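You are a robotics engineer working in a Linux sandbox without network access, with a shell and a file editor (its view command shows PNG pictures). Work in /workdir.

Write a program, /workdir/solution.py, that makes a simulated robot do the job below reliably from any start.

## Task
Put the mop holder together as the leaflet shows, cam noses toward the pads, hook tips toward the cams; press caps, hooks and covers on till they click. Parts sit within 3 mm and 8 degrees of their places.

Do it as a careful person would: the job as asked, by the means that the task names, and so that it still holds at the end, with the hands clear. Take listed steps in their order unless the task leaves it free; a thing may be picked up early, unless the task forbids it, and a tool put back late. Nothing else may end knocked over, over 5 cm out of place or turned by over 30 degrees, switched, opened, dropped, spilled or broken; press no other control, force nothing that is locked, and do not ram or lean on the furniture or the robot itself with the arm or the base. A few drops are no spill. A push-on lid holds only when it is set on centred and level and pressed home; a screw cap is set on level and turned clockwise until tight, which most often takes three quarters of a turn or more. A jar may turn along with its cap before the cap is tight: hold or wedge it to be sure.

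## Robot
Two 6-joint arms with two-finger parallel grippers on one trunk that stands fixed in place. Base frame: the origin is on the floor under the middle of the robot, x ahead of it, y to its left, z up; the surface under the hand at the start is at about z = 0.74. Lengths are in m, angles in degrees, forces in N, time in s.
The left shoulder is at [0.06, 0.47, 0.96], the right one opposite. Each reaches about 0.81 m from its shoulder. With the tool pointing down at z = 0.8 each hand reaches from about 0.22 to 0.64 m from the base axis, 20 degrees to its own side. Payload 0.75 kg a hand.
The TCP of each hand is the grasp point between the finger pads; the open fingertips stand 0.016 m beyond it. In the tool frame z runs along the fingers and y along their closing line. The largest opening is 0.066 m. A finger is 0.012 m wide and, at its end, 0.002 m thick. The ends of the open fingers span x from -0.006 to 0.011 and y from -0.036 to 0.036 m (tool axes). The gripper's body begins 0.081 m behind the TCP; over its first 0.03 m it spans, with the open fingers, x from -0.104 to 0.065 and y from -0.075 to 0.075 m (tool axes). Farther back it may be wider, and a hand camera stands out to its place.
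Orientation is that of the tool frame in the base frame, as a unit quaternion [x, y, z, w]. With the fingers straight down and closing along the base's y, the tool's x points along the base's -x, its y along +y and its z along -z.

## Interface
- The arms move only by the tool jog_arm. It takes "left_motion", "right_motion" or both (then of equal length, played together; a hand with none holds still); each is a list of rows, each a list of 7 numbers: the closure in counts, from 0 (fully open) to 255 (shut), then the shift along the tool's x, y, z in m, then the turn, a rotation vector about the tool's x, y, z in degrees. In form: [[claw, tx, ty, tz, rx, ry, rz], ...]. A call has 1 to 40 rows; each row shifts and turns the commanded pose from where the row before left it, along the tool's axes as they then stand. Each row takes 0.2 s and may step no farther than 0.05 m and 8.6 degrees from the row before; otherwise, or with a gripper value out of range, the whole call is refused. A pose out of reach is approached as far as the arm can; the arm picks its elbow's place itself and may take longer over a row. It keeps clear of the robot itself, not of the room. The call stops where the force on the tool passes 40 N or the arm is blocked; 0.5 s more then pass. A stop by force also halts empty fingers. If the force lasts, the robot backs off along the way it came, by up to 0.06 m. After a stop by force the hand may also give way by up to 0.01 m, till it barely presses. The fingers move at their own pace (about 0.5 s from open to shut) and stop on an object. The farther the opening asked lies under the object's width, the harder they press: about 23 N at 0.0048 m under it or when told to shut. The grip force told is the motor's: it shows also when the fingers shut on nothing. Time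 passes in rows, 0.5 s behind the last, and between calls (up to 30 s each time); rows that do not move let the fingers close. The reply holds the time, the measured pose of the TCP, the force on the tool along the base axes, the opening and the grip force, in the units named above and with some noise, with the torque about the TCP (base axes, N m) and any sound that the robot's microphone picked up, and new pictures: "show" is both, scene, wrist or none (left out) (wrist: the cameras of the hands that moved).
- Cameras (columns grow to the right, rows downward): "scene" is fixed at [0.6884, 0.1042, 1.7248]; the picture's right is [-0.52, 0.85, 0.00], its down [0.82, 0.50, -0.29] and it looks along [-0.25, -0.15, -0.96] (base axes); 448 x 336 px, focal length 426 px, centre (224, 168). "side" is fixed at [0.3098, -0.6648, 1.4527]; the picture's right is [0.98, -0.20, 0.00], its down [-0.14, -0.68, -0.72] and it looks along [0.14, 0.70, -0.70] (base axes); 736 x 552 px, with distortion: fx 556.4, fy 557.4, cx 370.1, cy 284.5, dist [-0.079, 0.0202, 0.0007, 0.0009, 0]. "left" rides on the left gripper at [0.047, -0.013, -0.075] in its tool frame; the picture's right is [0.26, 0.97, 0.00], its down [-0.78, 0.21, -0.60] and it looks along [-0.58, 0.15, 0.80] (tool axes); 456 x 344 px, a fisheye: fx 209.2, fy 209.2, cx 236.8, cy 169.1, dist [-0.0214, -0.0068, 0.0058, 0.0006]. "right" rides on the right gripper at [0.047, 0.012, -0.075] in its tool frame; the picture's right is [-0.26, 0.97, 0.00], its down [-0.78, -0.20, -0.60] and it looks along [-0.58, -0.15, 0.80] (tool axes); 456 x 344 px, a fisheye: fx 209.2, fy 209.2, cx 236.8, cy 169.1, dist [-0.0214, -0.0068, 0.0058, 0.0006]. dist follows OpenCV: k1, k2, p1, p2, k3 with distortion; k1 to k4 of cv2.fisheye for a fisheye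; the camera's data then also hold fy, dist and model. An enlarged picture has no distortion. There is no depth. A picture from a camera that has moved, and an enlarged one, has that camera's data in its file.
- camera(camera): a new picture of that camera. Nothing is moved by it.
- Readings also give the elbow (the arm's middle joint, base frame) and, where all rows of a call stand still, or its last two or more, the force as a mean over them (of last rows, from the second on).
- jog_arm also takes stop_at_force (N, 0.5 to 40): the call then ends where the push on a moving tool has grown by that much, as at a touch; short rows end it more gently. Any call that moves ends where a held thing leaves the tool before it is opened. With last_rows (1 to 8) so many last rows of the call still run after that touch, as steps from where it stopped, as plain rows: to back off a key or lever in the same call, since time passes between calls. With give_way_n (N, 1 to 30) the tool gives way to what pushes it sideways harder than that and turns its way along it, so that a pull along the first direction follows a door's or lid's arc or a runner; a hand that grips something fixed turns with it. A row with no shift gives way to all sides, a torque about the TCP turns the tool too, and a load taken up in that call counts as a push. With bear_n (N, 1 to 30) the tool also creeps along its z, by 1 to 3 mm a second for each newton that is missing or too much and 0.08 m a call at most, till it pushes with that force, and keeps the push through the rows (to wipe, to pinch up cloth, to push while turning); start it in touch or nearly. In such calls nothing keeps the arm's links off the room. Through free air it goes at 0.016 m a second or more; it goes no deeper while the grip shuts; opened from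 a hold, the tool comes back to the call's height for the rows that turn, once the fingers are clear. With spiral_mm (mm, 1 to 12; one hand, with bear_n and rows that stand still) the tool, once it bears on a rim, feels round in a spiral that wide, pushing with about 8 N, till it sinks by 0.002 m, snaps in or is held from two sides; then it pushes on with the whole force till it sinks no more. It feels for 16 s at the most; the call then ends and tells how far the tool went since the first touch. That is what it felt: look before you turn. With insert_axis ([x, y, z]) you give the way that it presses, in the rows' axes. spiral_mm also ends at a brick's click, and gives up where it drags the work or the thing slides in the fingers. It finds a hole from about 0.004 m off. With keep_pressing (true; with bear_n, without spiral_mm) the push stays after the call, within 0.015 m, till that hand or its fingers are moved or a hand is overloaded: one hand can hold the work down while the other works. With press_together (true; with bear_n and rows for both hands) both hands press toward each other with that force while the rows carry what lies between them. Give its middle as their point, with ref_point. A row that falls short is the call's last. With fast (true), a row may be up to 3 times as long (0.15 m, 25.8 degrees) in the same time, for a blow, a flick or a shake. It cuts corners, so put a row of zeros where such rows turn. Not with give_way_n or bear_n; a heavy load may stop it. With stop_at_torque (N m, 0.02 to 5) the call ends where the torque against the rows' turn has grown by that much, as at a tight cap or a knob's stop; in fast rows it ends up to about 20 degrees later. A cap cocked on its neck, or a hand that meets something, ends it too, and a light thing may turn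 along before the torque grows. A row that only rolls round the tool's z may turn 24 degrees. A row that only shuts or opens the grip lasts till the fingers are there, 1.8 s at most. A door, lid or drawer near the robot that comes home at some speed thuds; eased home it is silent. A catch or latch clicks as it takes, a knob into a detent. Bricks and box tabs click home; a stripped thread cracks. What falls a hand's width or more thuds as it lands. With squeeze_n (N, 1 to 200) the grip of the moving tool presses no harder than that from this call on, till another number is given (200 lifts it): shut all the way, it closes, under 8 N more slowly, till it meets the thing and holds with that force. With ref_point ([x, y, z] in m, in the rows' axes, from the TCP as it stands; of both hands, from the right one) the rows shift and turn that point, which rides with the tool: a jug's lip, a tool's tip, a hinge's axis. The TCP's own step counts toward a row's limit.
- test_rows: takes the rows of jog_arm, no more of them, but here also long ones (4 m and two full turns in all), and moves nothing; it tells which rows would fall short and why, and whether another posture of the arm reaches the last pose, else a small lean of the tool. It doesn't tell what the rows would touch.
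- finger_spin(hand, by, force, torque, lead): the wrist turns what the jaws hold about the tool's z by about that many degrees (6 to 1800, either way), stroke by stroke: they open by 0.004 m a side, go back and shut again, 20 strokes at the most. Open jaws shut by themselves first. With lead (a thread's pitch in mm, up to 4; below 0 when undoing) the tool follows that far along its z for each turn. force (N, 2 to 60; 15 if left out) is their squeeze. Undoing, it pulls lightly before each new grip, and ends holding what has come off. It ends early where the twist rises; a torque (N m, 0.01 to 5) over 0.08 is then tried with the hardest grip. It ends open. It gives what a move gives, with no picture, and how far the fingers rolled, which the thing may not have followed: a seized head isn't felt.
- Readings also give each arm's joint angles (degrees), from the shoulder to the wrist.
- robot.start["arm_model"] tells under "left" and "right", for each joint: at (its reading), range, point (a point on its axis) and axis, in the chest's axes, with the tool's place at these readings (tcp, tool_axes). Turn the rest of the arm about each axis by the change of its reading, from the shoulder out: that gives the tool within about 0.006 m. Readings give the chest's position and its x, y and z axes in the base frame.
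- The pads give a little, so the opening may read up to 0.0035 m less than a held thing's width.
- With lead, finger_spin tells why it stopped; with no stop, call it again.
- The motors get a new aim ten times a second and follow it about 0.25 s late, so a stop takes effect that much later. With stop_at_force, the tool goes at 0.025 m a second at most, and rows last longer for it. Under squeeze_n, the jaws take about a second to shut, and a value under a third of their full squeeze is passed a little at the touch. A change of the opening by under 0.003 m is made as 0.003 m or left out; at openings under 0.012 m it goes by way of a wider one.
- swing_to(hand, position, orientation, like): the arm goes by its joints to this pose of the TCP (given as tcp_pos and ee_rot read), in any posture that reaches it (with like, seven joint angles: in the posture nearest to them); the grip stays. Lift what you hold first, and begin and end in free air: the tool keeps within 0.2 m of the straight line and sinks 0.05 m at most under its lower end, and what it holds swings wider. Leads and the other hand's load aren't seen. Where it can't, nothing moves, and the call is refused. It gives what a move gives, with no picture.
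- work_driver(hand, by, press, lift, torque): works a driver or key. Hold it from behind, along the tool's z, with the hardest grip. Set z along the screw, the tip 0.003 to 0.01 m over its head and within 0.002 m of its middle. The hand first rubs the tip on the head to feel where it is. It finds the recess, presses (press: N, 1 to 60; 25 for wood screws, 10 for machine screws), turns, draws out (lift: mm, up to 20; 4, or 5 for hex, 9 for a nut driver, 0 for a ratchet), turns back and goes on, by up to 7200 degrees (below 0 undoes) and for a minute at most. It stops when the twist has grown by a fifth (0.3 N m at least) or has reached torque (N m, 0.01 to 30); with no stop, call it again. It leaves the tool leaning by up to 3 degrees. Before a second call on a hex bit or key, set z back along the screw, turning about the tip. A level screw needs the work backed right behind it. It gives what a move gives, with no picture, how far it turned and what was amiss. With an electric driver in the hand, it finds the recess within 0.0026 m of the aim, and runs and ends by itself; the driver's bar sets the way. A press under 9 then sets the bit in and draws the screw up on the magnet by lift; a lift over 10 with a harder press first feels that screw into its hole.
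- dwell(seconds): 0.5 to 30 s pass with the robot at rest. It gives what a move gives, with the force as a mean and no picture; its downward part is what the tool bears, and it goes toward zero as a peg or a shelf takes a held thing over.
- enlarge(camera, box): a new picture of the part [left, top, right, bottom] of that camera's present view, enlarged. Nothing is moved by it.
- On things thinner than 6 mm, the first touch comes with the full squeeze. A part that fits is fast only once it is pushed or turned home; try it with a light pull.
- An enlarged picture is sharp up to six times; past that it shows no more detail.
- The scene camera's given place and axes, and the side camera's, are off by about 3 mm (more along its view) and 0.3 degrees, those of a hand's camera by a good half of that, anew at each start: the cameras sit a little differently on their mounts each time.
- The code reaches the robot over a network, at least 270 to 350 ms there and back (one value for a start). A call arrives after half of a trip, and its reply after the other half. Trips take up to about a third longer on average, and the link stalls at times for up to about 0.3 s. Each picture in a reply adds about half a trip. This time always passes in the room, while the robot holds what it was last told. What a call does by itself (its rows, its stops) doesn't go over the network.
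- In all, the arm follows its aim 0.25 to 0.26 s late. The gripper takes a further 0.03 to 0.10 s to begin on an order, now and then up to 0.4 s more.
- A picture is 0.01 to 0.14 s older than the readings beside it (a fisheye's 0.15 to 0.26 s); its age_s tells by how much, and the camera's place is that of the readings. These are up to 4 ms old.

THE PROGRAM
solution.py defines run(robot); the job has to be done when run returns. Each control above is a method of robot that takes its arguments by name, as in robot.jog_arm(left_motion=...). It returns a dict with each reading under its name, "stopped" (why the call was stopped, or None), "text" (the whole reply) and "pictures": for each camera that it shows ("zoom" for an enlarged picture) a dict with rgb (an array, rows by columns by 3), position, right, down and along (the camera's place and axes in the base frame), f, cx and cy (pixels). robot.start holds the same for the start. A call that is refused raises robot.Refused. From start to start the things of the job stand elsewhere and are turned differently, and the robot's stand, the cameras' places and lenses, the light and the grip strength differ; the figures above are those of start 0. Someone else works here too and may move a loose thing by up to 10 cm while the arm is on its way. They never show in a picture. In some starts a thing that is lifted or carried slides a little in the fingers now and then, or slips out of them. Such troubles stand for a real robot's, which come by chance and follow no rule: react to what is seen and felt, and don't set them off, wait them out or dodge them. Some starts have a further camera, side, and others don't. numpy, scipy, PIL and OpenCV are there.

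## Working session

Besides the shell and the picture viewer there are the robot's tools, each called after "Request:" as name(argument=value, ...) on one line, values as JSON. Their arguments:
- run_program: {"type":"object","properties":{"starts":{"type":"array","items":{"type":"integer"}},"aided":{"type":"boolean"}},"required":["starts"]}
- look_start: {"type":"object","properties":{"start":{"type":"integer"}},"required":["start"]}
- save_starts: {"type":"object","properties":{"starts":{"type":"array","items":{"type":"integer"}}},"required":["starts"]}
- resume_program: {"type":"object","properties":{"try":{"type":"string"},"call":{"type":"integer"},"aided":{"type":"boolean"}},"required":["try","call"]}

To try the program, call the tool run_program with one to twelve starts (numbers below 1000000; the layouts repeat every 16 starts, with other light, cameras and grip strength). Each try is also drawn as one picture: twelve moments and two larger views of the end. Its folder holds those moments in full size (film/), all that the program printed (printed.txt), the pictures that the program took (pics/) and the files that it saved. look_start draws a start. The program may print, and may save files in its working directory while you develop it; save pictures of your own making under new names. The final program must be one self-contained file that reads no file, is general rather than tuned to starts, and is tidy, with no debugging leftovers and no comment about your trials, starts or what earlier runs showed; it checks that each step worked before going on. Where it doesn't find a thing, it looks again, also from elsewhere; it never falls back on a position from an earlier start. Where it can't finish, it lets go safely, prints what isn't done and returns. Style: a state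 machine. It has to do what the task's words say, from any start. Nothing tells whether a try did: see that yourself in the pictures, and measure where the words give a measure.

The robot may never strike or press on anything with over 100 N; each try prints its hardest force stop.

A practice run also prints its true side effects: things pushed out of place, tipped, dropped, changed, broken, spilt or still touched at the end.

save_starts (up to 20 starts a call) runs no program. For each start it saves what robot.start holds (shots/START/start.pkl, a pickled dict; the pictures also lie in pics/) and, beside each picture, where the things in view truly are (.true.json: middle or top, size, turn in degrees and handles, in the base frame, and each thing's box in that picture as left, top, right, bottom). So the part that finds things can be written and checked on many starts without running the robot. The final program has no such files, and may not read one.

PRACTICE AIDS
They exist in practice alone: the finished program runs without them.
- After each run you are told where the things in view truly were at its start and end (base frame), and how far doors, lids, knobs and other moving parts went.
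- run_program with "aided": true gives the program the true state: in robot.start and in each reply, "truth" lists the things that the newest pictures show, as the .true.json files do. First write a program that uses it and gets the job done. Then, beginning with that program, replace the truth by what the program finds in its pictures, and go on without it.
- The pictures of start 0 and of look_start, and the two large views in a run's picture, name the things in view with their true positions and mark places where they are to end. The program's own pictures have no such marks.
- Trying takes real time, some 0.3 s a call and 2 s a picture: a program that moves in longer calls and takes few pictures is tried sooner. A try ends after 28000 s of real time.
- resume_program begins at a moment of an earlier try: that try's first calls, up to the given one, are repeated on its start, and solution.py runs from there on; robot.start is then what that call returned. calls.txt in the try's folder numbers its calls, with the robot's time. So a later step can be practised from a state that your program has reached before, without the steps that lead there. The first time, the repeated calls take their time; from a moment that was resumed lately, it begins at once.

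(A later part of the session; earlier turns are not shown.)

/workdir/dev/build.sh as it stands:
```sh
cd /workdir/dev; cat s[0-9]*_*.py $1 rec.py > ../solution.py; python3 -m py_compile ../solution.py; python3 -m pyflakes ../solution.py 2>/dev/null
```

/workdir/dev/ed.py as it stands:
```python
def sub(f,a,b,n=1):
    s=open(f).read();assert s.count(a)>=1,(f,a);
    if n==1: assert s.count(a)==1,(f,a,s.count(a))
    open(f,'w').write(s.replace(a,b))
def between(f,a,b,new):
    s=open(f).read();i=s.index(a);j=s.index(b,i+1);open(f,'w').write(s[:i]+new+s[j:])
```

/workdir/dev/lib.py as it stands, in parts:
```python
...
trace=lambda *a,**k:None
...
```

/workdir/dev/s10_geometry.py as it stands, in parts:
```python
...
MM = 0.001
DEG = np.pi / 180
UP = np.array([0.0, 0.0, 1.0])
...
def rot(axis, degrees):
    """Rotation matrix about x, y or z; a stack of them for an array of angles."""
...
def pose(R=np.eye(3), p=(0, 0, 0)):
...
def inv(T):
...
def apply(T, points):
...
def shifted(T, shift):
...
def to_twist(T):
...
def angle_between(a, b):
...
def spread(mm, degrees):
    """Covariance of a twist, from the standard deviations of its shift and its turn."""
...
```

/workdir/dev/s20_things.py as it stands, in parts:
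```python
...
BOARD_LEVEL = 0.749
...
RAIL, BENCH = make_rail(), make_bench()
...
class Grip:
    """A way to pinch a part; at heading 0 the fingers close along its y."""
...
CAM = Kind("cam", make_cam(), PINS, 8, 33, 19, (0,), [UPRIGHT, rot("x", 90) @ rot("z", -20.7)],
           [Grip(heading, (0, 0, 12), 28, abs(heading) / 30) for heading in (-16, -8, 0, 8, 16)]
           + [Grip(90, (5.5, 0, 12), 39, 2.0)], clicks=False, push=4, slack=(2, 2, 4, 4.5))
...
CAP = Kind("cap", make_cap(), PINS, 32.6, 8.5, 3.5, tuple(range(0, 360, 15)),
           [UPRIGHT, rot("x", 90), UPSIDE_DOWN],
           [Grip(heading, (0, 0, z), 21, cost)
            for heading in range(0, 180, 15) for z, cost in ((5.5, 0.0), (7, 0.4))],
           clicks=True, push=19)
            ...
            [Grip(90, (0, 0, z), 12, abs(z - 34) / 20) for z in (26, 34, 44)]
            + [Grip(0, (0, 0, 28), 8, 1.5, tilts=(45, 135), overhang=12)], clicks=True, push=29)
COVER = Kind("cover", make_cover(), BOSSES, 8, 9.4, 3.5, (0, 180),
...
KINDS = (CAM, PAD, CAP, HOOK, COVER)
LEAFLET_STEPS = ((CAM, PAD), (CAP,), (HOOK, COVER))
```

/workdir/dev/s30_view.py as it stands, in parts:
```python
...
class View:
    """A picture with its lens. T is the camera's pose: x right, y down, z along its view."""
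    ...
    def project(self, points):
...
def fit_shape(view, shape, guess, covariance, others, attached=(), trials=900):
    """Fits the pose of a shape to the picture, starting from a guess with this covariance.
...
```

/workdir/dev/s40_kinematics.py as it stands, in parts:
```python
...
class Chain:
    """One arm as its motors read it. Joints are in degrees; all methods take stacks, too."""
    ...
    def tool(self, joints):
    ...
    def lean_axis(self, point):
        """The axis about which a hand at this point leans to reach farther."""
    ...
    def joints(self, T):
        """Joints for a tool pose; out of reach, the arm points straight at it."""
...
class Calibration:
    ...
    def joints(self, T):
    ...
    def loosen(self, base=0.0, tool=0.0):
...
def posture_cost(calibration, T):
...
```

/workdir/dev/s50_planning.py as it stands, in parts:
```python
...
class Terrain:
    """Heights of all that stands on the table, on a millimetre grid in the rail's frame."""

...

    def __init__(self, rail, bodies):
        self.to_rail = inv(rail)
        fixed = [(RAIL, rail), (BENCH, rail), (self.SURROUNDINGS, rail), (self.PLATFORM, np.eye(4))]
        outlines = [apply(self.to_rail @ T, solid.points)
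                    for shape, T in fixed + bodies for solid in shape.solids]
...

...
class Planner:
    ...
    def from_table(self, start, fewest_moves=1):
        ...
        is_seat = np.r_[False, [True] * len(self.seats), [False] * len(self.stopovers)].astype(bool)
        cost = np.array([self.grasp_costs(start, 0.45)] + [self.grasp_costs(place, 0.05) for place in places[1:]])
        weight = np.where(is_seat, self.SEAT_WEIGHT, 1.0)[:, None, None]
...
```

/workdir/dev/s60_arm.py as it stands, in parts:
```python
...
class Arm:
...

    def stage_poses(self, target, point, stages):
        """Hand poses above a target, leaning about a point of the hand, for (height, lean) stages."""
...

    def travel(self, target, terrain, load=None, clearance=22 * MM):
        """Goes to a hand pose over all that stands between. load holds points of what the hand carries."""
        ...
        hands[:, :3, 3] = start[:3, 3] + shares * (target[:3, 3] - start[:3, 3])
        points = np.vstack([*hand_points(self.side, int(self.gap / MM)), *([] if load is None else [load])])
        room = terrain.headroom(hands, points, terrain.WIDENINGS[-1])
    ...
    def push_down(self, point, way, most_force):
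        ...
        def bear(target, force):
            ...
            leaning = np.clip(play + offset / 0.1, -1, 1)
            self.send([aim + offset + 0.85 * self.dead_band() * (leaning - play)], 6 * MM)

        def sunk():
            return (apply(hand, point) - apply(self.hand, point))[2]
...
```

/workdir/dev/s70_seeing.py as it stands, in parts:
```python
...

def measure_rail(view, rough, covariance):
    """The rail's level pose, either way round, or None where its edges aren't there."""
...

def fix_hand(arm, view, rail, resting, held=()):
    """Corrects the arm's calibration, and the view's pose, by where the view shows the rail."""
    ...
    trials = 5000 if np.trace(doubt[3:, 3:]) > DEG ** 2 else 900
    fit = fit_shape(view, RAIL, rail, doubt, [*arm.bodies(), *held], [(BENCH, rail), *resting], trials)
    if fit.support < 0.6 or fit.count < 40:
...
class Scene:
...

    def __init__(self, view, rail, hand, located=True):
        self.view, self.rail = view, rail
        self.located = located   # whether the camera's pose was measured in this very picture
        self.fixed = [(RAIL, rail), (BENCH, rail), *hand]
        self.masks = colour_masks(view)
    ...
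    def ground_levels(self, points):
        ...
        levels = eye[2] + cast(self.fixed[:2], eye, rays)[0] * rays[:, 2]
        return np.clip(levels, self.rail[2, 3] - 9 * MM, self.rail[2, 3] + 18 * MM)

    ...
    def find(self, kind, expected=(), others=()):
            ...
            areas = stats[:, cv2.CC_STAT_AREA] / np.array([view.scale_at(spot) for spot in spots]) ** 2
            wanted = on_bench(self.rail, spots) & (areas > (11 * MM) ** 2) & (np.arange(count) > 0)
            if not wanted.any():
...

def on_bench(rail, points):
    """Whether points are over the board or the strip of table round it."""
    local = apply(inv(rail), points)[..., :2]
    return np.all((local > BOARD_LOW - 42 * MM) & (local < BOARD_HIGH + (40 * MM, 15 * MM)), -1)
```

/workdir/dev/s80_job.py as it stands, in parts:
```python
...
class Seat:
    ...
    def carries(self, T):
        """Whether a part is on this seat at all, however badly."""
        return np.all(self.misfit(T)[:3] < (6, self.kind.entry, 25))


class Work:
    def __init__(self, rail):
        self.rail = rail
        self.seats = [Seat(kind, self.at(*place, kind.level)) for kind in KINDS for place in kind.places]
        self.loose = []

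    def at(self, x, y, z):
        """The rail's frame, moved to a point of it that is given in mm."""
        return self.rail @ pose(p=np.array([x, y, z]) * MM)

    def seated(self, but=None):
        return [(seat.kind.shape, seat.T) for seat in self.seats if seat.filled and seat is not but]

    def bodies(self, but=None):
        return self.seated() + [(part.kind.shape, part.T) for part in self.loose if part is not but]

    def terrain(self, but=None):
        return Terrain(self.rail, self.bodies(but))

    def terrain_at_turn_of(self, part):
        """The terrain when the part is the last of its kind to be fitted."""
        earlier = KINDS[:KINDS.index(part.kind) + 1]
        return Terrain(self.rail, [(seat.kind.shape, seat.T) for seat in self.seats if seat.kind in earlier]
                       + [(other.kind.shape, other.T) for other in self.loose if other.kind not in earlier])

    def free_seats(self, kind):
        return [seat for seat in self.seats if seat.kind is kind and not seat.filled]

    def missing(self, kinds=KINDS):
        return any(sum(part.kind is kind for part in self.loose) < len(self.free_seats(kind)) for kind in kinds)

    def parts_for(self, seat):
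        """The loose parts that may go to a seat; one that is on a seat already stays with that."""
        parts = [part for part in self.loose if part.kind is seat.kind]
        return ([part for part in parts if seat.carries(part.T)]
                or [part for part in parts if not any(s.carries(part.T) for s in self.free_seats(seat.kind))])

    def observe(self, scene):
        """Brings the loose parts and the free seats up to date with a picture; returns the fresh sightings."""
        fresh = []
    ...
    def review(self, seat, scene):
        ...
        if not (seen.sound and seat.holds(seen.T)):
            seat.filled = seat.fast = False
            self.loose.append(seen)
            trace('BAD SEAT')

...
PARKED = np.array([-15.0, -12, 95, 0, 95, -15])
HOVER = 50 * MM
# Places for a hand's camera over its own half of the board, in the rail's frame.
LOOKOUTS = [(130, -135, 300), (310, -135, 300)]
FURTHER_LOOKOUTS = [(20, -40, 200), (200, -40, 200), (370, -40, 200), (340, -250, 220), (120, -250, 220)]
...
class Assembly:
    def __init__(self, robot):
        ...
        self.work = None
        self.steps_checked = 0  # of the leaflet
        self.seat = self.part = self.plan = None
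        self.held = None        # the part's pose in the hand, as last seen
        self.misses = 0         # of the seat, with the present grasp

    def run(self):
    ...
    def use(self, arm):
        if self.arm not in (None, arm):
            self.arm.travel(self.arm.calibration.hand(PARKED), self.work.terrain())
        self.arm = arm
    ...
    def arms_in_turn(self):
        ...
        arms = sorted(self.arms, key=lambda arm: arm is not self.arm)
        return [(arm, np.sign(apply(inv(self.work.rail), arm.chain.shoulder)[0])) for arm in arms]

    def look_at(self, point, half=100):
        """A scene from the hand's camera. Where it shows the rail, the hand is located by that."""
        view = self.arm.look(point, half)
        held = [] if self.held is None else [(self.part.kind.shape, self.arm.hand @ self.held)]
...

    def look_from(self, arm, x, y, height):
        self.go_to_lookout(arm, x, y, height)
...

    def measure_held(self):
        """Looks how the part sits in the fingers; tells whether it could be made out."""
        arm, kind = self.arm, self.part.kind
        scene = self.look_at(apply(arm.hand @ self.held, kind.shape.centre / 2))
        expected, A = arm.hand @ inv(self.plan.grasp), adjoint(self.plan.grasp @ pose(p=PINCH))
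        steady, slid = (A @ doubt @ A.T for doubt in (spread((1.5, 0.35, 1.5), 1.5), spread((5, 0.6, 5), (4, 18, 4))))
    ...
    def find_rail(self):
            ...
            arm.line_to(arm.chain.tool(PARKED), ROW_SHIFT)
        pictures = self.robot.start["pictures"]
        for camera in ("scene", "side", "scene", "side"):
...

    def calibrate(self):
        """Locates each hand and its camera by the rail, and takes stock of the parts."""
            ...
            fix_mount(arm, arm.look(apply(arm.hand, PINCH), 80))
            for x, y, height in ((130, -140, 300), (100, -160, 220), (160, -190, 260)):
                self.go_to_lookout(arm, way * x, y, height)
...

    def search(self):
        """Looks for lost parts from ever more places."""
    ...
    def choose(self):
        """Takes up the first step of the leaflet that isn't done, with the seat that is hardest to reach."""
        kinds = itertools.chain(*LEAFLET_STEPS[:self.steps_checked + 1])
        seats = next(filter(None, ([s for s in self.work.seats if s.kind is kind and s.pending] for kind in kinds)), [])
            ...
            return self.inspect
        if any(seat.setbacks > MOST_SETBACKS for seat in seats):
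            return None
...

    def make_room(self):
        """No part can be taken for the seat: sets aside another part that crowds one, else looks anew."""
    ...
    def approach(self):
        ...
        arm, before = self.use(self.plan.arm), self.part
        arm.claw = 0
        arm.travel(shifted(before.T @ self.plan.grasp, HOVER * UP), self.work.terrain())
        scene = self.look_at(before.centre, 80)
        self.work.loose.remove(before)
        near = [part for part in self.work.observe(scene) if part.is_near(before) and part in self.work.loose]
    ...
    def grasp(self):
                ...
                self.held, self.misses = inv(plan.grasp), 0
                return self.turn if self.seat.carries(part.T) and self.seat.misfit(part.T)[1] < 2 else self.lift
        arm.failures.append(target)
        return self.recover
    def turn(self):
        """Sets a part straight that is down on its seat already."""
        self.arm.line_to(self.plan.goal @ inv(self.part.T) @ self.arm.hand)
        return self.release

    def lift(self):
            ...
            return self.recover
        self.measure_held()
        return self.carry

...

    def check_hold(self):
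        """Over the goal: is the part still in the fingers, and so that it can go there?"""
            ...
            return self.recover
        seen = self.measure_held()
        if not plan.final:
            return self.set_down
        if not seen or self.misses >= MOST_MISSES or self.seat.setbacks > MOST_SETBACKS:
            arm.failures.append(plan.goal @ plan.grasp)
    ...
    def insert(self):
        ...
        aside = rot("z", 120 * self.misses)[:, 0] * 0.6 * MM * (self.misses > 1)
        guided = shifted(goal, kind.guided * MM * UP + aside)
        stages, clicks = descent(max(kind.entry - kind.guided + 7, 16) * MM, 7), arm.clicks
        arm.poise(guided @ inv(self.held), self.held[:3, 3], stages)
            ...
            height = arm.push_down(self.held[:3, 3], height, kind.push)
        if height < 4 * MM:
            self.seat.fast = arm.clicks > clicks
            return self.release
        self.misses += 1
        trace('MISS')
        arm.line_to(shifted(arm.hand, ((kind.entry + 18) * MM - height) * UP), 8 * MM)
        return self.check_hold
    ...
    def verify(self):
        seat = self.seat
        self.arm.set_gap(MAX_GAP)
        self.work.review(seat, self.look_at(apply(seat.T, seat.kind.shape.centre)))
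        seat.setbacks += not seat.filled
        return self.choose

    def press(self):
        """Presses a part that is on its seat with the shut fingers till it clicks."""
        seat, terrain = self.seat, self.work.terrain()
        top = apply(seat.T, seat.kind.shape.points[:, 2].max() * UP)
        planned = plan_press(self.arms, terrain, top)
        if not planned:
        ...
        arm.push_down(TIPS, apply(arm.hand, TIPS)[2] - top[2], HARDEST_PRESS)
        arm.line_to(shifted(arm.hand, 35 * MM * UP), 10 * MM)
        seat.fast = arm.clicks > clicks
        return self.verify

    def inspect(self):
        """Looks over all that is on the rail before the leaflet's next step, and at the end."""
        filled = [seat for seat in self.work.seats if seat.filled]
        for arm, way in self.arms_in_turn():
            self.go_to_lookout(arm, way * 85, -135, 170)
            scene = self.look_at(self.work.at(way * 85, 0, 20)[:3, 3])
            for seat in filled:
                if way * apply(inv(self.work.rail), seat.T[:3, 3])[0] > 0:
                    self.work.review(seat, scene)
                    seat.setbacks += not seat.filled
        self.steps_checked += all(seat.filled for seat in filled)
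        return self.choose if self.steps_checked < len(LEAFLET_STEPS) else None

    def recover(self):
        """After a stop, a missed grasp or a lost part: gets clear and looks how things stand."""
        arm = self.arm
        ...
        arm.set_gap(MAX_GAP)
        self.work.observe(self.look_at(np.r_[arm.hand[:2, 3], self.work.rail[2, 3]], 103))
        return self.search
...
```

```bash
cd /workdir/dev && mkdir -p bak20 && cp s[0-9]*_*.py bak20/ && python3 - <<'E'
from ed import *
f='s20_things.py'
sub(f,'''            + [Grip(0, (0, 0, 28), 8, 1.5, tilts=(45, 135), overhang=12)], clicks=True, push=29)''',
'''            + [Grip(0, (0, 0, z), 8, 1.5, (tilt, 180 - tilt), overhang=12) for z, tilt in ((24, 45), (28, 55))],
            clicks=True, push=29)''')

f='s50_planning.py'
sub(f,"on a millimetre grid in the rail's frame.","on a millimetre grid in the bench's frame.")
sub(f,'''    def __init__(self, rail, bodies):
        self.to_rail = inv(rail)
        fixed = [(RAIL, rail), (BENCH, rail), (self.SURROUNDINGS, rail), (self.PLATFORM, np.eye(4))]
''','''    def __init__(self, bench, bodies):
        self.to_rail = inv(bench)
        fixed = [(BENCH, bench), (self.SURROUNDINGS, bench), (self.PLATFORM, np.eye(4))]
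''')
sub(f,'to_rail','to_bench',0)
sub(f,'self.grasp_costs(place, 0.05)','self.grasp_costs(place, 0.12)')

f='s60_arm.py'
sub(f,'''            self.send([aim + offset + 0.85 * self.dead_band() * (leaning - play)], 6 * MM)
''','''            self.send([aim + offset + 0.85 * self.dead_band() * (leaning - play)], 6 * MM)
            self.play = leaning
''')
sub(f,'''    def stage_poses(self''','''    def rise(self, height):
        """Goes straight up, and makes good any drift on the way."""
        start = self.hand
        for share in (0.25, 1):
            self.line_to(shifted(start, share * height * UP), 8 * MM)

    def stage_poses(self''')

f='s70_seeing.py'
between(f,'def measure_rail(','def fix_hand(','''def measure_rail(view, rough, covariance, hand=(), fitted=()):
    """The rail's pose, either way round, or None where its edges aren't there. fitted: parts in its frame."""
    fits = [fit_shape(view, RAIL, T, covariance, hand, [(BENCH, T), *((shape, T @ at) for shape, at in fitted)], 6000)
            for T in (rough, rough @ pose(rot("z", 180)))]
    fit = max(fits, key=lambda fit: fit.count)
    return fit.T if fit.support > 0.6 and fit.count > 100 else None


def locate_rail(robot, camera, covariance):
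    """The rail's level pose by a camera at rest: spotted in its whole view, measured in an enlarged one."""
    view = View(robot.camera(camera=camera)["pictures"][camera])
    rough = spot_rail(view)
    if rough is None:
        return None
    box = view.box(view.project(rough[:3, 3]), np.ptp(view.project(apply(rough, RAIL.points)), axis=0) / 2 + 12)
    T = measure_rail(View(robot.enlarge(camera=camera, box=box)["pictures"]["zoom"]), rough, covariance)
    return None if T is None else pose(rot("z", np.arctan2(T[1, 0], T[0, 0]) / DEG), T[:3, 3])


''')
sub(f,"[*arm.bodies(), *held], [(BENCH, rail), *resting], trials)","[*arm.bodies(), *held], resting, trials)")
sub(f,'''    def __init__(self, view, rail, hand, located=True):
        self.view, self.rail = view, rail
''','''    def __init__(self, view, rail, bench, hand, located):
        self.view, self.bench, self.level = view, bench, bench[2, 3]
''')
sub(f,"self.fixed = [(RAIL, rail), (BENCH, rail), *hand]","self.fixed = [(RAIL, rail), (BENCH, bench), *hand]")
sub(f,"self.rail[2, 3]","self.level",0)
sub(f,"on_bench(self.rail,","on_bench(self.bench,",0)
sub(f,"def on_bench(rail, points):","def on_bench(bench, points):")
sub(f,"local = apply(inv(rail), points)[..., :2]","local = apply(inv(bench), points)[..., :2]")

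f='s80_job.py'
sub(f,"< (6, self.kind.entry, 25))","< (11, self.kind.entry, 25))")
between(f,'class Work:','    def free_seats(','''class Work:
    def __init__(self, rail):
        self.bench = self.rail = rail   # the bench's frame is that of the rail within its brackets
        self.seats = [Seat(kind, self.at(*place, kind.level)) for kind in KINDS for place in kind.places]
        self.cam_under = dict(zip(self.seats_of(CAP), self.seats_of(CAM)))
        self.loose = []

    def at(self, x, y, z):
        """The bench's frame, moved to a point of it that is given in mm."""
        return self.bench @ pose(p=np.array([x, y, z]) * MM)

    def move_rail(self, T):
        for seat in self.seats:
            seat.T = T @ inv(self.rail) @ seat.T
        self.rail = T

    def seated(self, but=None):
        return [(seat.kind.shape, seat.T) for seat in self.seats if seat.filled and seat is not but]

    def bodies(self, but=None):
        return self.seated() + [(part.kind.shape, part.T) for part in self.loose if part is not but]

    def terrain(self, but=None):
        return Terrain(self.bench, [(RAIL, self.rail), *self.bodies(but)])

    def terrain_at_turn_of(self, part):
        """The terrain when the part is the last of its kind to be fitted."""
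        earlier = KINDS[:KINDS.index(part.kind) + 1]
        fitted = [(seat.kind.shape, seat.T) for seat in self.seats if seat.kind in earlier]
        waiting = [(other.kind.shape, other.T) for other in self.loose if other.kind not in earlier]
        return Terrain(self.bench, [(RAIL, self.rail), *fitted, *waiting])

    def seats_of(self, kind):
        return [seat for seat in self.seats if seat.kind is kind]

    def is_capped(self, seat):
        return any(cap.filled and cam is seat for cap, cam in self.cam_under.items())

''')
sub(f,"return [seat for seat in self.seats if seat.kind is kind and not seat.filled]","return [seat for seat in self.seats_of(kind) if not seat.filled]")
between(f,'''        return ([part for part in parts if seat.carries''','''    def observe(''','''        own = [part for part in parts if seat.carries(part.T)]
        if own or self.is_capped(seat):
            return own
        return [part for part in parts if not any(other.carries(part.T) for other in self.free_seats(seat.kind))]

''')
sub(f,"in the rail's frame.\nLOOKOUTS","in the bench's frame.\nRAIL_LOOKOUTS = [(130, -140, 300), (100, -160, 220), (160, -190, 260)]\nLOOKOUTS")
sub(f,'''        self.steps_checked = 0  # of the leaflet
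''','''        self.steps_done = 0     # of the leaflet
        self.inspected = False  # whether the rail has been looked over since it was last touched
''')
sub(f,"np.sign(apply(inv(self.work.rail), arm.chain.shoulder)[0])","np.sign(apply(inv(self.work.bench), arm.chain.shoulder)[0])")
between(f,'''        view = self.arm.look(point, half)''','''    def look_from(''','''        view, work = self.arm.look(point, half), self.work
        held = [] if self.held is None else [(self.part.kind.shape, self.arm.hand @ self.held)]
        located = fix_hand(self.arm, view, work.rail, [(BENCH, work.bench), *work.bodies()], held)
        return Scene(view, work.rail, work.bench, self.arm.bodies(), located)

    def travel(self, target):
        """Takes the hand to a pose, with its part or else with open fingers."""
        if self.held is None:
            self.arm.claw = 0
        load = [] if self.held is None else apply(self.held, surface_points(self.part.kind.shape, 6 * MM))
        self.arm.travel(target, self.work.terrain(), load)

    def go_to_lookout(self, arm, x, y, height):
        """Takes a hand over a point of the bench's frame, leaning as far as its reach needs."""
        self.use(arm)
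        point = self.work.at(x, y, height)[:3, 3]
        leans = Rotation.from_rotvec(np.arange(0, 50, 5)[:, None] * DEG * arm.chain.lean_axis(point))
        hands = pose(leans.as_matrix() @ rot("z", 12 * arm.chain.signs[0]) @ rot("y", 180), point)
        self.travel(hands[posture_cost(arm.calibration, hands).argmin()])

''')
sub(f,"self.arm.travel(self.arm.calibration.hand(PARKED), self.work.terrain())","self.travel(self.arm.calibration.hand(PARKED))")
sub(f,'''    def measure_held(self):
        """Looks how the part sits in the fingers; tells whether it could be made out."""
        arm, kind = self.arm, self.part.kind
        scene = self.look_at(apply(arm.hand @ self.held, kind.shape.centre / 2))
''','''    def look_at_held(self):
        return self.look_at(apply(self.arm.hand @ self.held, self.part.kind.shape.centre / 2))

    def measure_held(self, scene):
        """Measures how the part sits in the fingers; tells whether it could be made out."""
        arm, kind = self.arm, self.part.kind
''')
sub(f,'''        self.held = None
        arm.line_to(shifted(arm.hand, HOVER * UP), 10 * MM)
''','''        self.held, self.inspected = None, False
        arm.rise(HOVER)
''')
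between(f,'''        pictures = self.robot.start["pictures"]''','''    def calibrate(''','''        fixed_cameras = [name for name in ("scene", "side") if name in self.robot.start["pictures"]]
        for camera in fixed_cameras * 2:
            rail = locate_rail(self.robot, camera, spread(6, (0.3, 0.3, 1.5)))
            if rail is not None:
                self.work = Work(rail)
                return self.calibrate
        for arm in self.arms:
            arm.calibration.loosen(base=spread((20, 20, 8), (0.5, 0.5, 2.5)))
        for arm in self.arms:
            arm.follow(SURVEYING[None])
            rail = locate_rail(self.robot, arm.side, spread((6, 6, 12), (4, 4, 2)))
            arm.follow(PARKED[None])
            if rail is not None:
                self.work = Work(shifted(rail, (BOARD_LEVEL - rail[2, 3]) * UP))
                return self.calibrate
        return None

''')
sub(f,"HOVER = 50 * MM","SURVEYING = np.array([45.0, 0, 70, 0, 105, 45])\nHOVER = 50 * MM")
sub(f,"in ((130, -140, 300), (100, -160, 220), (160, -190, 260)):","in RAIL_LOOKOUTS:")
sub(f,'''    def search(self):''','''    def refind_rail(self):
        """The rail wasn't seen in its place: measures where it lies, so that the work can go on there."""
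        work = self.work
        self.seat.setbacks += 1
        fitted = [(shape, inv(work.rail) @ T) for shape, T in work.seated()]
        arms = self.arms_in_turn()[:1 if self.has_part() else 2]
        for (arm, way), (x, y, height) in itertools.product(arms, RAIL_LOOKOUTS):
            self.go_to_lookout(arm, way * x, y, height)
            view = arm.look(work.at(way * 80, 0, 0)[:3, 3], 103)
            rough = spot_rail(view)
            rail = None if rough is None else measure_rail(view, rough, spread(6, (4, 1, 2)), arm.bodies(), fitted)
            if rail is not None and angle_between(rail[:3, 2], UP) < 7 and self.seat.setbacks <= MOST_SETBACKS:
                trace('rail', change=to_twist(inv(work.rail) @ rail))
                if np.abs(apply(rail, RAIL.points) - apply(work.rail, RAIL.points)).max() > 3 * MM:
                    work.move_rail(rail)
                for either in self.arms:
                    either.calibration.loosen(base=spread(2, 0.2))
                return self.replan(to_seat=True) if self.has_part() else self.inspect
        return None

    def search(self):''')
between(f,'''        kinds = itertools.chain(*LEAFLET_STEPS''','''        if any(seat.setbacks > MOST''','''        kinds = itertools.chain(*LEAFLET_STEPS[:self.steps_done + 1])
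        seats = next(filter(None, ([seat for seat in self.work.seats_of(kind) if seat.pending] for kind in kinds)), [])
        if not seats:
            return self.next_step if self.inspected else self.inspect
''')
sub(f,'''    def make_room(self):''','''    def next_step(self):
        self.steps_done += 1
        return self.choose if self.steps_done < len(LEAFLET_STEPS) else None

    def make_room(self):''')
sub(f,'''        arm.claw = 0
        arm.travel(shifted(before.T @ self.plan.grasp, HOVER * UP), self.work.terrain())
''','''        self.travel(shifted(before.T @ self.plan.grasp, HOVER * UP))
''')
sub(f,'''                return self.turn if self.seat.carries(part.T) and self.seat.misfit(part.T)[1] < 2 else self.lift
''','''                is_down = self.seat.carries(part.T) and self.seat.misfit(part.T)[1] < 2
                return self.turn if is_down or self.work.is_capped(self.seat) else self.lift
''')
sub(f,'''        self.arm.line_to(self.plan.goal @ inv(self.part.T) @ self.arm.hand)
''','''        alike = self.seat.T @ pose(rot("z", self.part.kind.turns))
        goal = alike[(alike[:, :3, 0] @ self.part.T[:3, 0]).argmax()]
        self.arm.line_to(goal @ inv(self.part.T) @ self.arm.hand)
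''')
between(f,'''        self.measure_held()
        return self.carry''','''    def check_hold(''','''        self.measure_held(self.look_at_held())
        return self.carry

    def carry(self):
        above = (self.part.kind.entry * self.plan.final + 20) * MM
        self.travel(shifted(self.plan.goal, above * UP) @ inv(self.held))
        return self.check_hold

''')
sub(f,'''        seen = self.measure_held()
        if not plan.final:
            return self.set_down
''','''        scene, cam = self.look_at_held(), self.work.cam_under.get(self.seat)
        seen = self.measure_held(scene)
        if not plan.final:
            return self.set_down
        if not scene.located:
            return self.refind_rail
        if cam and scene.lacks(CAM, cam.T):
            cam.filled = False
            return self.replan(to_seat=False)
''')
sub(f,'''        guided = shifted(goal, kind.guided * MM * UP + aside)
''','''        guided = goal @ pose(p=kind.guided * MM * UP + aside)
''')
sub(f,'''        self.measure_held()
        arm.ease(guided''','''        self.measure_held(self.look_at_held())
        arm.ease(guided''')
sub(f,'''        if height < 4 * MM:
            self.seat.fast = arm.clicks > clicks
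            return self.release
''','''        self.seat.fast = kind.clicks and arm.clicks > clicks
        if height < 4 * MM or self.seat.fast:
            return self.release
''')
sub(f,"arm.line_to(shifted(arm.hand, ((kind.entry + 18) * MM - height) * UP), 8 * MM)","arm.rise((kind.entry + 18) * MM - height)")
sub(f,'''        self.work.review(seat, self.look_at(apply(seat.T, seat.kind.shape.centre)))
        seat.setbacks += not seat.filled
''','''        scene = self.look_at(apply(seat.T, seat.kind.shape.centre))
        if not scene.located:
            return self.refind_rail
        self.work.review(seat, scene)
''')
sub(f,'''            seat.filled = seat.fast = False
''','''            seat.filled = seat.fast = False
            seat.setbacks += 1
''')
sub(f,'''        arm.claw = 0
        arm.travel(shifted(target, 25 * MM * UP), terrain)
        self.look_at(top)
''','''        self.travel(shifted(target, 25 * MM * UP))
        if not self.look_at(top).located:
            return self.refind_rail
''')
sub(f,'''        seat, terrain = self.seat, self.work.terrain()
''','''        seat = self.seat
''')
sub(f,"plan_press(self.arms, terrain, top)","plan_press(self.arms, self.work.terrain(), top)")
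sub(f,'''        arm.line_to(shifted(arm.hand, 35 * MM * UP), 10 * MM)
        seat.fast = arm.clicks > clicks
''','''        arm.rise(35 * MM)
        seat.fast, self.inspected = arm.clicks > clicks, False
''')
between(f,'''        filled = [seat for seat in self.work.seats if seat.filled]
        for arm, way''','''    def recover(''','''        for arm, way in self.arms_in_turn():
            self.go_to_lookout(arm, way * 85, -135, 170)
            scene = self.look_at(apply(self.work.rail, np.array([way * 85, 0, 20]) * MM))
            if not scene.located:
                return self.refind_rail
            for seat in self.work.seats:
                if seat.filled and way * apply(inv(self.work.rail), seat.T[:3, 3])[0] > 0:
                    self.work.review(seat, scene)
        self.inspected = True
        return self.choose

''')
sub(f,"self.work.rail[2, 3]], 103))","self.work.bench[2, 3]], 103))")
f='s60_arm.py'
sub(f,"def travel(self, target, terrain, load=None, clearance=22 * MM):","def travel(self, target, terrain, load, clearance=22 * MM):")
sub(f,"*([] if load is None else [load])])","*load])")
E
sh build.sh; python3 - <<'E'
import sys;sys.path.insert(0,'/workdir/dev')
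from lib import *
for s,y in(('left',.47),('right',-.47)):
    c=Chain(s,np.array([.06,y,.96]));print(c.tool(SURVEYING).round(2)[:3])
E
```

```text
[[-1.    0.    0.06  0.31]
 [-0.    1.   -0.06  0.22]
 [-0.06 -0.06 -1.    1.16]]
[[-1.   -0.    0.06  0.31]
 [ 0.    1.    0.06 -0.22]
 [-0.06  0.06 -1.    1.16]]
```

```bash
cd /workdir/dev && python3 - <<'E'
from lib import *
c=Chain('right',np.array([.06,-.47,.96]));print(c.joints(pose(rot('z',12)@rot('y',180),(0.28,-0.1,1.08))))
E
cat > drops.py <<'E'

# ---- development only: opens the fingers in mid-air now and then ----
_rng = np.random.default_rng()
_DROP = dict(p=0.22, n=0)
def _carry_with_drop(self, _carry=Assembly.carry):
    if _rng.random() > _DROP['p'] or _DROP['n'] >= 5: return _carry(self)
    arm = self.arm; real = arm.robot; share = _rng.uniform(0.1, 1.0); kind = self.part.kind.name
    class Dropper:
        def jog_arm(s, **kw):
            (key, rows), = kw.items()
            if len(rows) < 6: return real.jog_arm(**kw)
            n = max(1, int(share * min(len(rows), 34))); wide = max(0, int(255 * (1 - (arm.gap + 0.010) / 0.066)))
            _DROP['n'] += 1; trace('DROP', kind=kind)
            r = real.jog_arm(**{key: rows[:n] + [[wide] + [0] * 6] * 3 + [[255] + [0] * 6] * 2})
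            return dict(r, stopped='induced drop')
    arm.robot = Dropper()
    try: return _carry(self)
    finally: arm.robot = real
_carry_with_drop.__name__ = 'carry'
Assembly.carry = _carry_with_drop
E
grep -n "def recover" -A 16 s80_job.py
```

```text
[59.26 14.73 66.71 -0.   98.57 47.26]
544:    def recover(self):
545-        """After a stop, a missed grasp or a lost part: gets clear and looks how things stand."""
546-        arm = self.arm
547-        if self.seat is None:
548-            return None
549-        if self.has_part():
550-            self.misses += 2
551-            return self.lift
552-        self.held = None
553-        arm.set_gap(arm.gap + 10 * MM)
554-        arm.line_to(shifted(arm.hand, HOVER * UP))
555-        arm.set_gap(MAX_GAP)
556-        self.work.observe(self.look_at(np.r_[arm.hand[:2, 3], self.work.bench[2, 3]], 103))
557-        return self.search
558-
559-    def finish(self):
560-        """Puts down what is still held, takes the hands clear and tells what isn't done."""
```

```bash
cd /workdir/dev && sed -i 's/SURVEYING = np.array(\[45.0, 0, 70, 0, 105, 45\])/SURVEYING = np.array([59.0, 15, 67, 0, 98, 47])/' s80_job.py && sh build.sh drops.py
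```

```text
(no output)
```

Request:
run_program(starts=[64,66,67,70,73,76], aided=true)

```text
start 64: the program ran to its end; ended at 558 s after 344 calls; force stops 0; side effects: none; picture: runs/021_start64/film.png
truly, at the start (base frame, m): grip cam middle [0.485, 0.183, 0.761], turned -45.0 degrees; grip pad middle [0.59, -0.184, 0.763], turned -173.0 degrees; grip cam middle [0.401, 0.224, 0.761], turned -130.0 degrees; grip pad middle [0.596, -0.283, 0.763], turned 92.0 degrees; grip cam middle [0.467, 0.245, 0.761], turned 149.0 degrees; grip pad middle [0.407, -0.172, 0.763], turned 36.0 degrees; cam cap middle [0.557, 0.243, 0.756], turned -50.0 degrees; cam cap middle [0.62, 0.232, 0.756], turned -45.0 degrees; cam cap middle [0.587, 0.059, 0.756], turned -146.0 degrees; tool hook middle [0.42, -0.235, 0.782], turned -90.0 degrees; tool hook middle [0.42, -0.295, 0.782], turned -90.0 degrees; tool hook middle [0.42, -0.355, 0.782], turned -90.0 degrees; screw cover middle [0.379, 0.32, 0.756], turned 97.0 degrees; screw cover middle [0.369, -0.245, 0.756], turned 12.0 degrees; mop holder work board middle [0.485, -0.055, 0.751], turned -90.0 degrees; holder rail middle [0.515, -0.055, 0.769], turned -90.0 degrees
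truly, at the end (base frame, m): grip cam middle [0.53, -0.141, 0.769], turned -89.0 degrees; grip pad middle [0.528, -0.089, 0.771], turned -90.0 degrees; grip cam middle [0.53, -0.041, 0.769], turned -91.0 degrees; grip pad middle [0.538, -0.211, 0.77], turned 90.0 degrees; grip cam middle [0.53, 0.059, 0.769], turned -92.0 degrees; grip pad middle [0.528, 0.012, 0.771], turned 90.0 degrees; cam cap middle [0.557, 0.243, 0.756], turned -50.0 degrees; cam cap middle [0.62, 0.232, 0.756], turned -45.0 degrees; cam cap middle [0.405, -0.045, 0.756], turned -167.0 degrees; tool hook middle [0.42, -0.235, 0.782], turned -90.0 degrees; tool hook middle [0.42, -0.295, 0.782], turned -90.0 degrees; tool hook middle [0.42, -0.355, 0.782], turned -90.0 degrees; screw cover middle [0.379, 0.32, 0.756], turned 97.0 degrees; screw cover middle [0.369, -0.245, 0.756], turned 11.0 degrees; glass spray bottle middle [0.336, 0.655, 0.816], turned -78.0 degrees; folded blue t-shirt middle [0.43, -0.61, 0.771], turned -89.0 degrees
Not done: the pad at [0.53, -0.185] isn't in place.
Not done: the cap at [0.532, 0.068] isn't in place.
Not done: the cap at [0.532, -0.032] isn't in place.
Not done: the cap at [0.532, -0.132] isn't in place.
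Not done: the hook at [0.486, 0.068] isn't in place.
Not done: the hook at [0.486, -0.032] isn't in place.
Not done: the hook at [0.486, -0.132] isn't in place.
Not done: the cover at [0.517, 0.115] isn't in place.
Not done: the cover at [0.516, -0.219] isn't in place.

start 66: the program ran to its end; ended at 1510 s after 970 calls; force stops 0; side effects: none; picture: runs/021_start66/film.png
truly, at the start (base frame, m): grip cam middle [0.494, 0.343, 0.761], turned 153.0 degrees; grip pad middle [0.64, -0.01, 0.763], turned 28.0 degrees; grip cam middle [0.506, 0.184, 0.761], turned -55.0 degrees; grip pad middle [0.381, -0.259, 0.763], turned 55.0 degrees; grip cam middle [0.669, 0.243, 0.761], turned 121.0 degrees; grip pad middle [0.551, -0.29, 0.763], turned 95.0 degrees; cam cap middle [0.592, 0.21, 0.756], turned -29.0 degrees; cam cap middle [0.608, 0.357, 0.756], turned 41.0 degrees; cam cap middle [0.441, 0.305, 0.756], turned -122.0 degrees; tool hook middle [0.47, -0.235, 0.782], turned -90.0 degrees; tool hook middle [0.47, -0.295, 0.782], turned -90.0 degrees; tool hook middle [0.47, -0.355, 0.782], turned -90.0 degrees; screw cover middle [0.689, 0.18, 0.756], turned 78.0 degrees; screw cover middle [0.439, -0.126, 0.756], turned 119.0 degrees; mop holder work board middle [0.535, -0.055, 0.751], turned -90.0 degrees; holder rail middle [0.565, -0.055, 0.769], turned -90.0 degrees
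truly, at the end (base frame, m): grip cam middle [0.581, -0.14, 0.769], turned -89.0 degrees; grip pad middle [0.578, 0.013, 0.771], turned 90.0 degrees; grip cam middle [0.581, -0.04, 0.769], turned -88.0 degrees; grip pad middle [0.579, -0.088, 0.771], turned 89.0 degrees; grip cam middle [0.581, 0.06, 0.769], turned -91.0 degrees; grip pad middle [0.579, -0.187, 0.771], turned 90.0 degrees; cam cap middle [0.581, -0.135, 0.789], turned -73.0 degrees; cam cap middle [0.58, 0.065, 0.789], turned -75.0 degrees; cam cap middle [0.581, -0.035, 0.789], turned 172.0 degrees; tool hook middle [0.539, 0.065, 0.785], turned -89.0 degrees; tool hook middle [0.54, -0.035, 0.785], turned -90.0 degrees; tool hook middle [0.54, -0.135, 0.785], turned -90.0 degrees; screw cover middle [0.425, -0.053, 0.756], turned 59.0 degrees; screw cover middle [0.564, 0.112, 0.765], turned 89.0 degrees; glass spray bottle middle [0.386, 0.655, 0.816], turned -78.0 degrees; folded blue t-shirt middle [0.48, -0.61, 0.771], turned -89.0 degrees
Not done: the cover at [0.567, -0.216] isn't in place.

start 67: the program ran to its end; ended at 761 s after 436 calls; force stops 0; side effects: none; picture: runs/021_start67/film.png
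truly, at the start (base frame, m): grip cam middle [0.543, 0.337, 0.761], turned 152.0 degrees; grip pad middle [0.595, -0.009, 0.763], turned 72.0 degrees; grip cam middle [0.621, 0.419, 0.761], turned -23.0 degrees; grip pad middle [0.374, -0.041, 0.763], turned -161.0 degrees; grip cam middle [0.629, 0.354, 0.761], turned -140.0 degrees; grip pad middle [0.617, -0.214, 0.763], turned 21.0 degrees; cam cap middle [0.485, 0.432, 0.756], turned 77.0 degrees; cam cap middle [0.48, 0.336, 0.756], turned -85.0 degrees; cam cap middle [0.375, 0.472, 0.756], turned -89.0 degrees; tool hook middle [0.42, -0.085, 0.782], turned -90.0 degrees; tool hook middle [0.42, -0.145, 0.782], turned -90.0 degrees; tool hook middle [0.42, -0.205, 0.782], turned -90.0 degrees; screw cover middle [0.329, 0.185, 0.756], turned 46.0 degrees; screw cover middle [0.319, -0.003, 0.756], turned 15.0 degrees; mop holder work board middle [0.485, 0.095, 0.751], turned -90.0 degrees; holder rail middle [0.515, 0.095, 0.769], turned -90.0 degrees
truly, at the end (base frame, m): grip cam middle [0.53, 0.11, 0.769], turned -90.0 degrees; grip pad middle [0.529, 0.147, 0.77], turned -90.0 degrees; grip cam middle [0.53, 0.01, 0.769], turned -91.0 degrees; grip pad middle [0.528, -0.038, 0.771], turned -90.0 degrees; grip cam middle [0.53, 0.21, 0.769], turned -90.0 degrees; grip pad middle [0.528, 0.062, 0.771], turned 90.0 degrees; cam cap middle [0.485, 0.432, 0.756], turned 77.0 degrees; cam cap middle [0.48, 0.336, 0.756], turned -85.0 degrees; cam cap middle [0.375, 0.472, 0.756], turned -89.0 degrees; tool hook middle [0.361, 0.119, 0.755], turned -72.0 degrees; tool hook middle [0.385, 0.105, 0.755], turned -35.0 degrees; tool hook middle [0.42, -0.205, 0.782], turned -90.0 degrees; screw cover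 middle [0.329, 0.185, 0.756], turned 46.0 degrees; screw cover middle [0.319, -0.003, 0.756], turned 15.0 degrees; folded blue t-shirt middle [0.43, -0.46, 0.771], turned -89.0 degrees; security tag middle [0.345, -0.608, 0.751], turned -65.0 degrees
Not done: the pad at [0.534, 0.159] isn't in place.
Not done: the cap at [0.536, 0.212] isn't in place.
Not done: the cap at [0.536, 0.112] isn't in place.
Not done: the cap at [0.536, 0.012] isn't in place.
Not done: the hook at [0.49, 0.212] isn't in place.
Not done: the hook at [0.49, 0.112] isn't in place.
Not done: the hook at [0.49, 0.012] isn't in place.
Not done: the cover at [0.52, 0.259] isn't in place.
Not done: the cover at [0.52, -0.075] isn't in place.

start 70: the program ran to its end; ended at 1206 s after 779 calls; force stops 0; side effects: none; picture: runs/021_start70/film.png
truly, at the start (base frame, m): grip cam middle [0.496, 0.382, 0.761], turned 70.0 degrees; grip pad middle [0.372, -0.049, 0.763], turned 157.0 degrees; grip cam middle [0.593, 0.346, 0.761], turned 112.0 degrees; grip pad middle [0.344, -0.143, 0.763], turned -179.0 degrees; grip cam middle [0.615, 0.447, 0.761], turned -170.0 degrees; grip pad middle [0.595, -0.166, 0.763], turned 82.0 degrees; cam cap middle [0.57, 0.291, 0.756], turned 36.0 degrees; cam cap middle [0.47, 0.445, 0.756], turned -83.0 degrees; cam cap middle [0.613, 0.213, 0.756], turned 92.0 degrees; tool hook middle [0.42, -0.135, 0.782], turned -90.0 degrees; tool hook middle [0.42, -0.195, 0.782], turned -90.0 degrees; tool hook middle [0.42, -0.255, 0.782], turned -90.0 degrees; screw cover middle [0.386, 0.25, 0.756], turned 77.0 degrees; screw cover middle [0.319, 0.065, 0.756], turned 12.0 degrees; mop holder work board middle [0.485, 0.045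, 0.751], turned -90.0 degrees; holder rail middle [0.515, 0.045, 0.769], turned -90.0 degrees
truly, at the end (base frame, m): grip cam middle [0.531, 0.061, 0.769], turned -90.0 degrees; grip pad middle [0.528, 0.013, 0.771], turned 90.0 degrees; grip cam middle [0.531, -0.039, 0.769], turned -88.0 degrees; grip pad middle [0.528, 0.114, 0.771], turned -89.0 degrees; grip cam middle [0.53, 0.161, 0.769], turned -90.0 degrees; grip pad middle [0.529, -0.087, 0.771], turned 90.0 degrees; cam cap middle [0.531, 0.066, 0.789], turned 8.0 degrees; cam cap middle [0.53, 0.166, 0.789], turned -64.0 degrees; cam cap middle [0.531, -0.034, 0.789], turned 45.0 degrees; tool hook middle [0.49, 0.066, 0.785], turned -89.0 degrees; tool hook middle [0.49, -0.034, 0.785], turned -90.0 degrees; tool hook middle [0.489, 0.166, 0.785], turned -90.0 degrees; screw cover middle [0.515, -0.121, 0.765], turned 90.0 degrees; screw cover middle [0.514, 0.213, 0.765], turned -89.0 degrees; folded blue t-shirt middle [0.43, -0.51, 0.771], turned -89.0 degrees; folded blue t-shirt middle [0.44, -0.506, 0.75], turned -91.0 degrees

start 73: the program ran to its end; ended at 1342 s after 816 calls; force stops 0; side effects: none; picture: runs/021_start73/film.png
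truly, at the start (base frame, m): grip cam middle [0.567, 0.41, 0.761], turned 126.0 degrees; grip pad middle [0.412, -0.362, 0.763], turned 85.0 degrees; grip cam middle [0.501, 0.447, 0.761], turned 177.0 degrees; grip pad middle [0.325, -0.189, 0.763], turned -147.0 degrees; grip cam middle [0.545, 0.351, 0.761], turned 177.0 degrees; grip pad middle [0.324, -0.14, 0.763], turned 68.0 degrees; cam cap middle [0.404, 0.427, 0.756], turned -175.0 degrees; cam cap middle [0.4, 0.285, 0.756], turned -113.0 degrees; cam cap middle [0.29, 0.25, 0.756], turned -141.0 degrees; tool hook middle [0.37, -0.135, 0.782], turned -90.0 degrees; tool hook middle [0.37, -0.195, 0.782], turned -90.0 degrees; tool hook middle [0.37, -0.255, 0.782], turned -90.0 degrees; screw cover middle [0.351, 0.203, 0.756], turned 27.0 degrees; screw cover middle [0.563, -0.164, 0.756], turned -117.0 degrees; mop holder work board middle [0.435, 0.045, 0.751], turned -90.0 degrees; holder rail middle [0.465, 0.045, 0.769], turned -90.0 degrees
truly, at the end (base frame, m): grip cam middle [0.481, -0.04, 0.769], turned -90.0 degrees; grip pad middle [0.479, 0.112, 0.771], turned 90.0 degrees; grip cam middle [0.481, 0.16, 0.769], turned -89.0 degrees; grip pad middle [0.479, 0.012, 0.771], turned -90.0 degrees; grip cam middle [0.481, 0.06, 0.769], turned -90.0 degrees; grip pad middle [0.479, -0.088, 0.771], turned 90.0 degrees; cam cap middle [0.481, 0.166, 0.789], turned -140.0 degrees; cam cap middle [0.481, -0.034, 0.789], turned -83.0 degrees; cam cap middle [0.481, 0.066, 0.789], turned -95.0 degrees; tool hook middle [0.44, 0.066, 0.785], turned -90.0 degrees; tool hook middle [0.44, 0.166, 0.785], turned -89.0 degrees; tool hook middle [0.44, -0.034, 0.785], turned -90.0 degrees; screw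 cover middle [0.465, 0.213, 0.765], turned -90.0 degrees; screw cover middle [0.465, -0.121, 0.765], turned -90.0 degrees; folded blue t-shirt middle [0.38, -0.51, 0.771], turned -89.0 degrees; folded blue t-shirt middle [0.39, -0.506, 0.75], turned -91.0 degrees

start 76: the program ran to its end; ended at 402 s after 252 calls; force stops 0; side effects: none; picture: runs/021_start76/film.png
truly, at the start (base frame, m): grip cam middle [0.563, 0.238, 0.761], turned 75.0 degrees; grip pad middle [0.408, -0.518, 0.763], turned -110.0 degrees; grip cam middle [0.44, 0.22, 0.761], turned 152.0 degrees; grip pad middle [0.546, -0.265, 0.763], turned -23.0 degrees; grip cam middle [0.541, 0.151, 0.761], turned -21.0 degrees; grip pad middle [0.421, -0.394, 0.763], turned 68.0 degrees; cam cap middle [0.35, 0.287, 0.756], turned 144.0 degrees; cam cap middle [0.417, 0.16, 0.756], turned -45.0 degrees; cam cap middle [0.27, 0.092, 0.756], turned 129.0 degrees; tool hook middle [0.37, -0.285, 0.782], turned -90.0 degrees; tool hook middle [0.37, -0.345, 0.782], turned -90.0 degrees; tool hook middle [0.37, -0.405, 0.782], turned -90.0 degrees; screw cover middle [0.314, 0.214, 0.756], turned 58.0 degrees; screw cover middle [0.578, -0.052, 0.756], turned -15.0 degrees; mop holder work board middle [0.435, -0.105, 0.751], turned -90.0 degrees; holder rail middle [0.465, -0.105, 0.769], turned -90.0 degrees
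truly, at the end (base frame, m): grip cam middle [0.48, -0.091, 0.769], turned -90.0 degrees; grip pad middle [0.408, -0.518, 0.763], turned -110.0 degrees; grip cam middle [0.48, -0.191, 0.769], turned -90.0 degrees; grip pad middle [0.546, -0.265, 0.763], turned -23.0 degrees; grip cam middle [0.397, 0.04, 0.761], turned -107.0 degrees; grip pad middle [0.421, -0.394, 0.763], turned 68.0 degrees; cam cap middle [0.35, 0.287, 0.756], turned 144.0 degrees; cam cap middle [0.417, 0.16, 0.756], turned -45.0 degrees; cam cap middle [0.27, 0.092, 0.756], turned 129.0 degrees; tool hook middle [0.37, -0.285, 0.782], turned -90.0 degrees; tool hook middle [0.37, -0.345, 0.782], turned -90.0 degrees; tool hook middle [0.37, -0.405, 0.782], turned -90.0 degrees; screw cover middle [0.314, 0.214, 0.756], turned 58.0 degrees; screw cover middle [0.578, -0.052, 0.756], turned -15.0 degrees; glass spray bottle middle [0.286, 0.605, 0.816], turned -78.0 degrees; short divider middle [0.379, 0.644, 0.765], turned -90.0 degrees
Not done: the cam at [0.477, 0.015] isn't in place.
Not done: the pad at [0.475, -0.038] isn't in place.
Not done: the pad at [0.475, -0.138] isn't in place.
Not done: the pad at [0.475, -0.238] isn't in place.
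Not done: the cap at [0.477, 0.015] isn't in place.
Not done: the cap at [0.477, -0.085] isn't in place.
Not done: the cap at [0.477, -0.185] isn't in place.
Not done: the hook at [0.431, 0.015] isn't in place.
Not done: the hook at [0.431, -0.085] isn't in place.
Not done: the hook at [0.431, -0.185] isn't in place.
Not done: the cover at [0.461, 0.062] isn't in place.
Not done: the cover at [0.461, -0.272] isn't in place.
```

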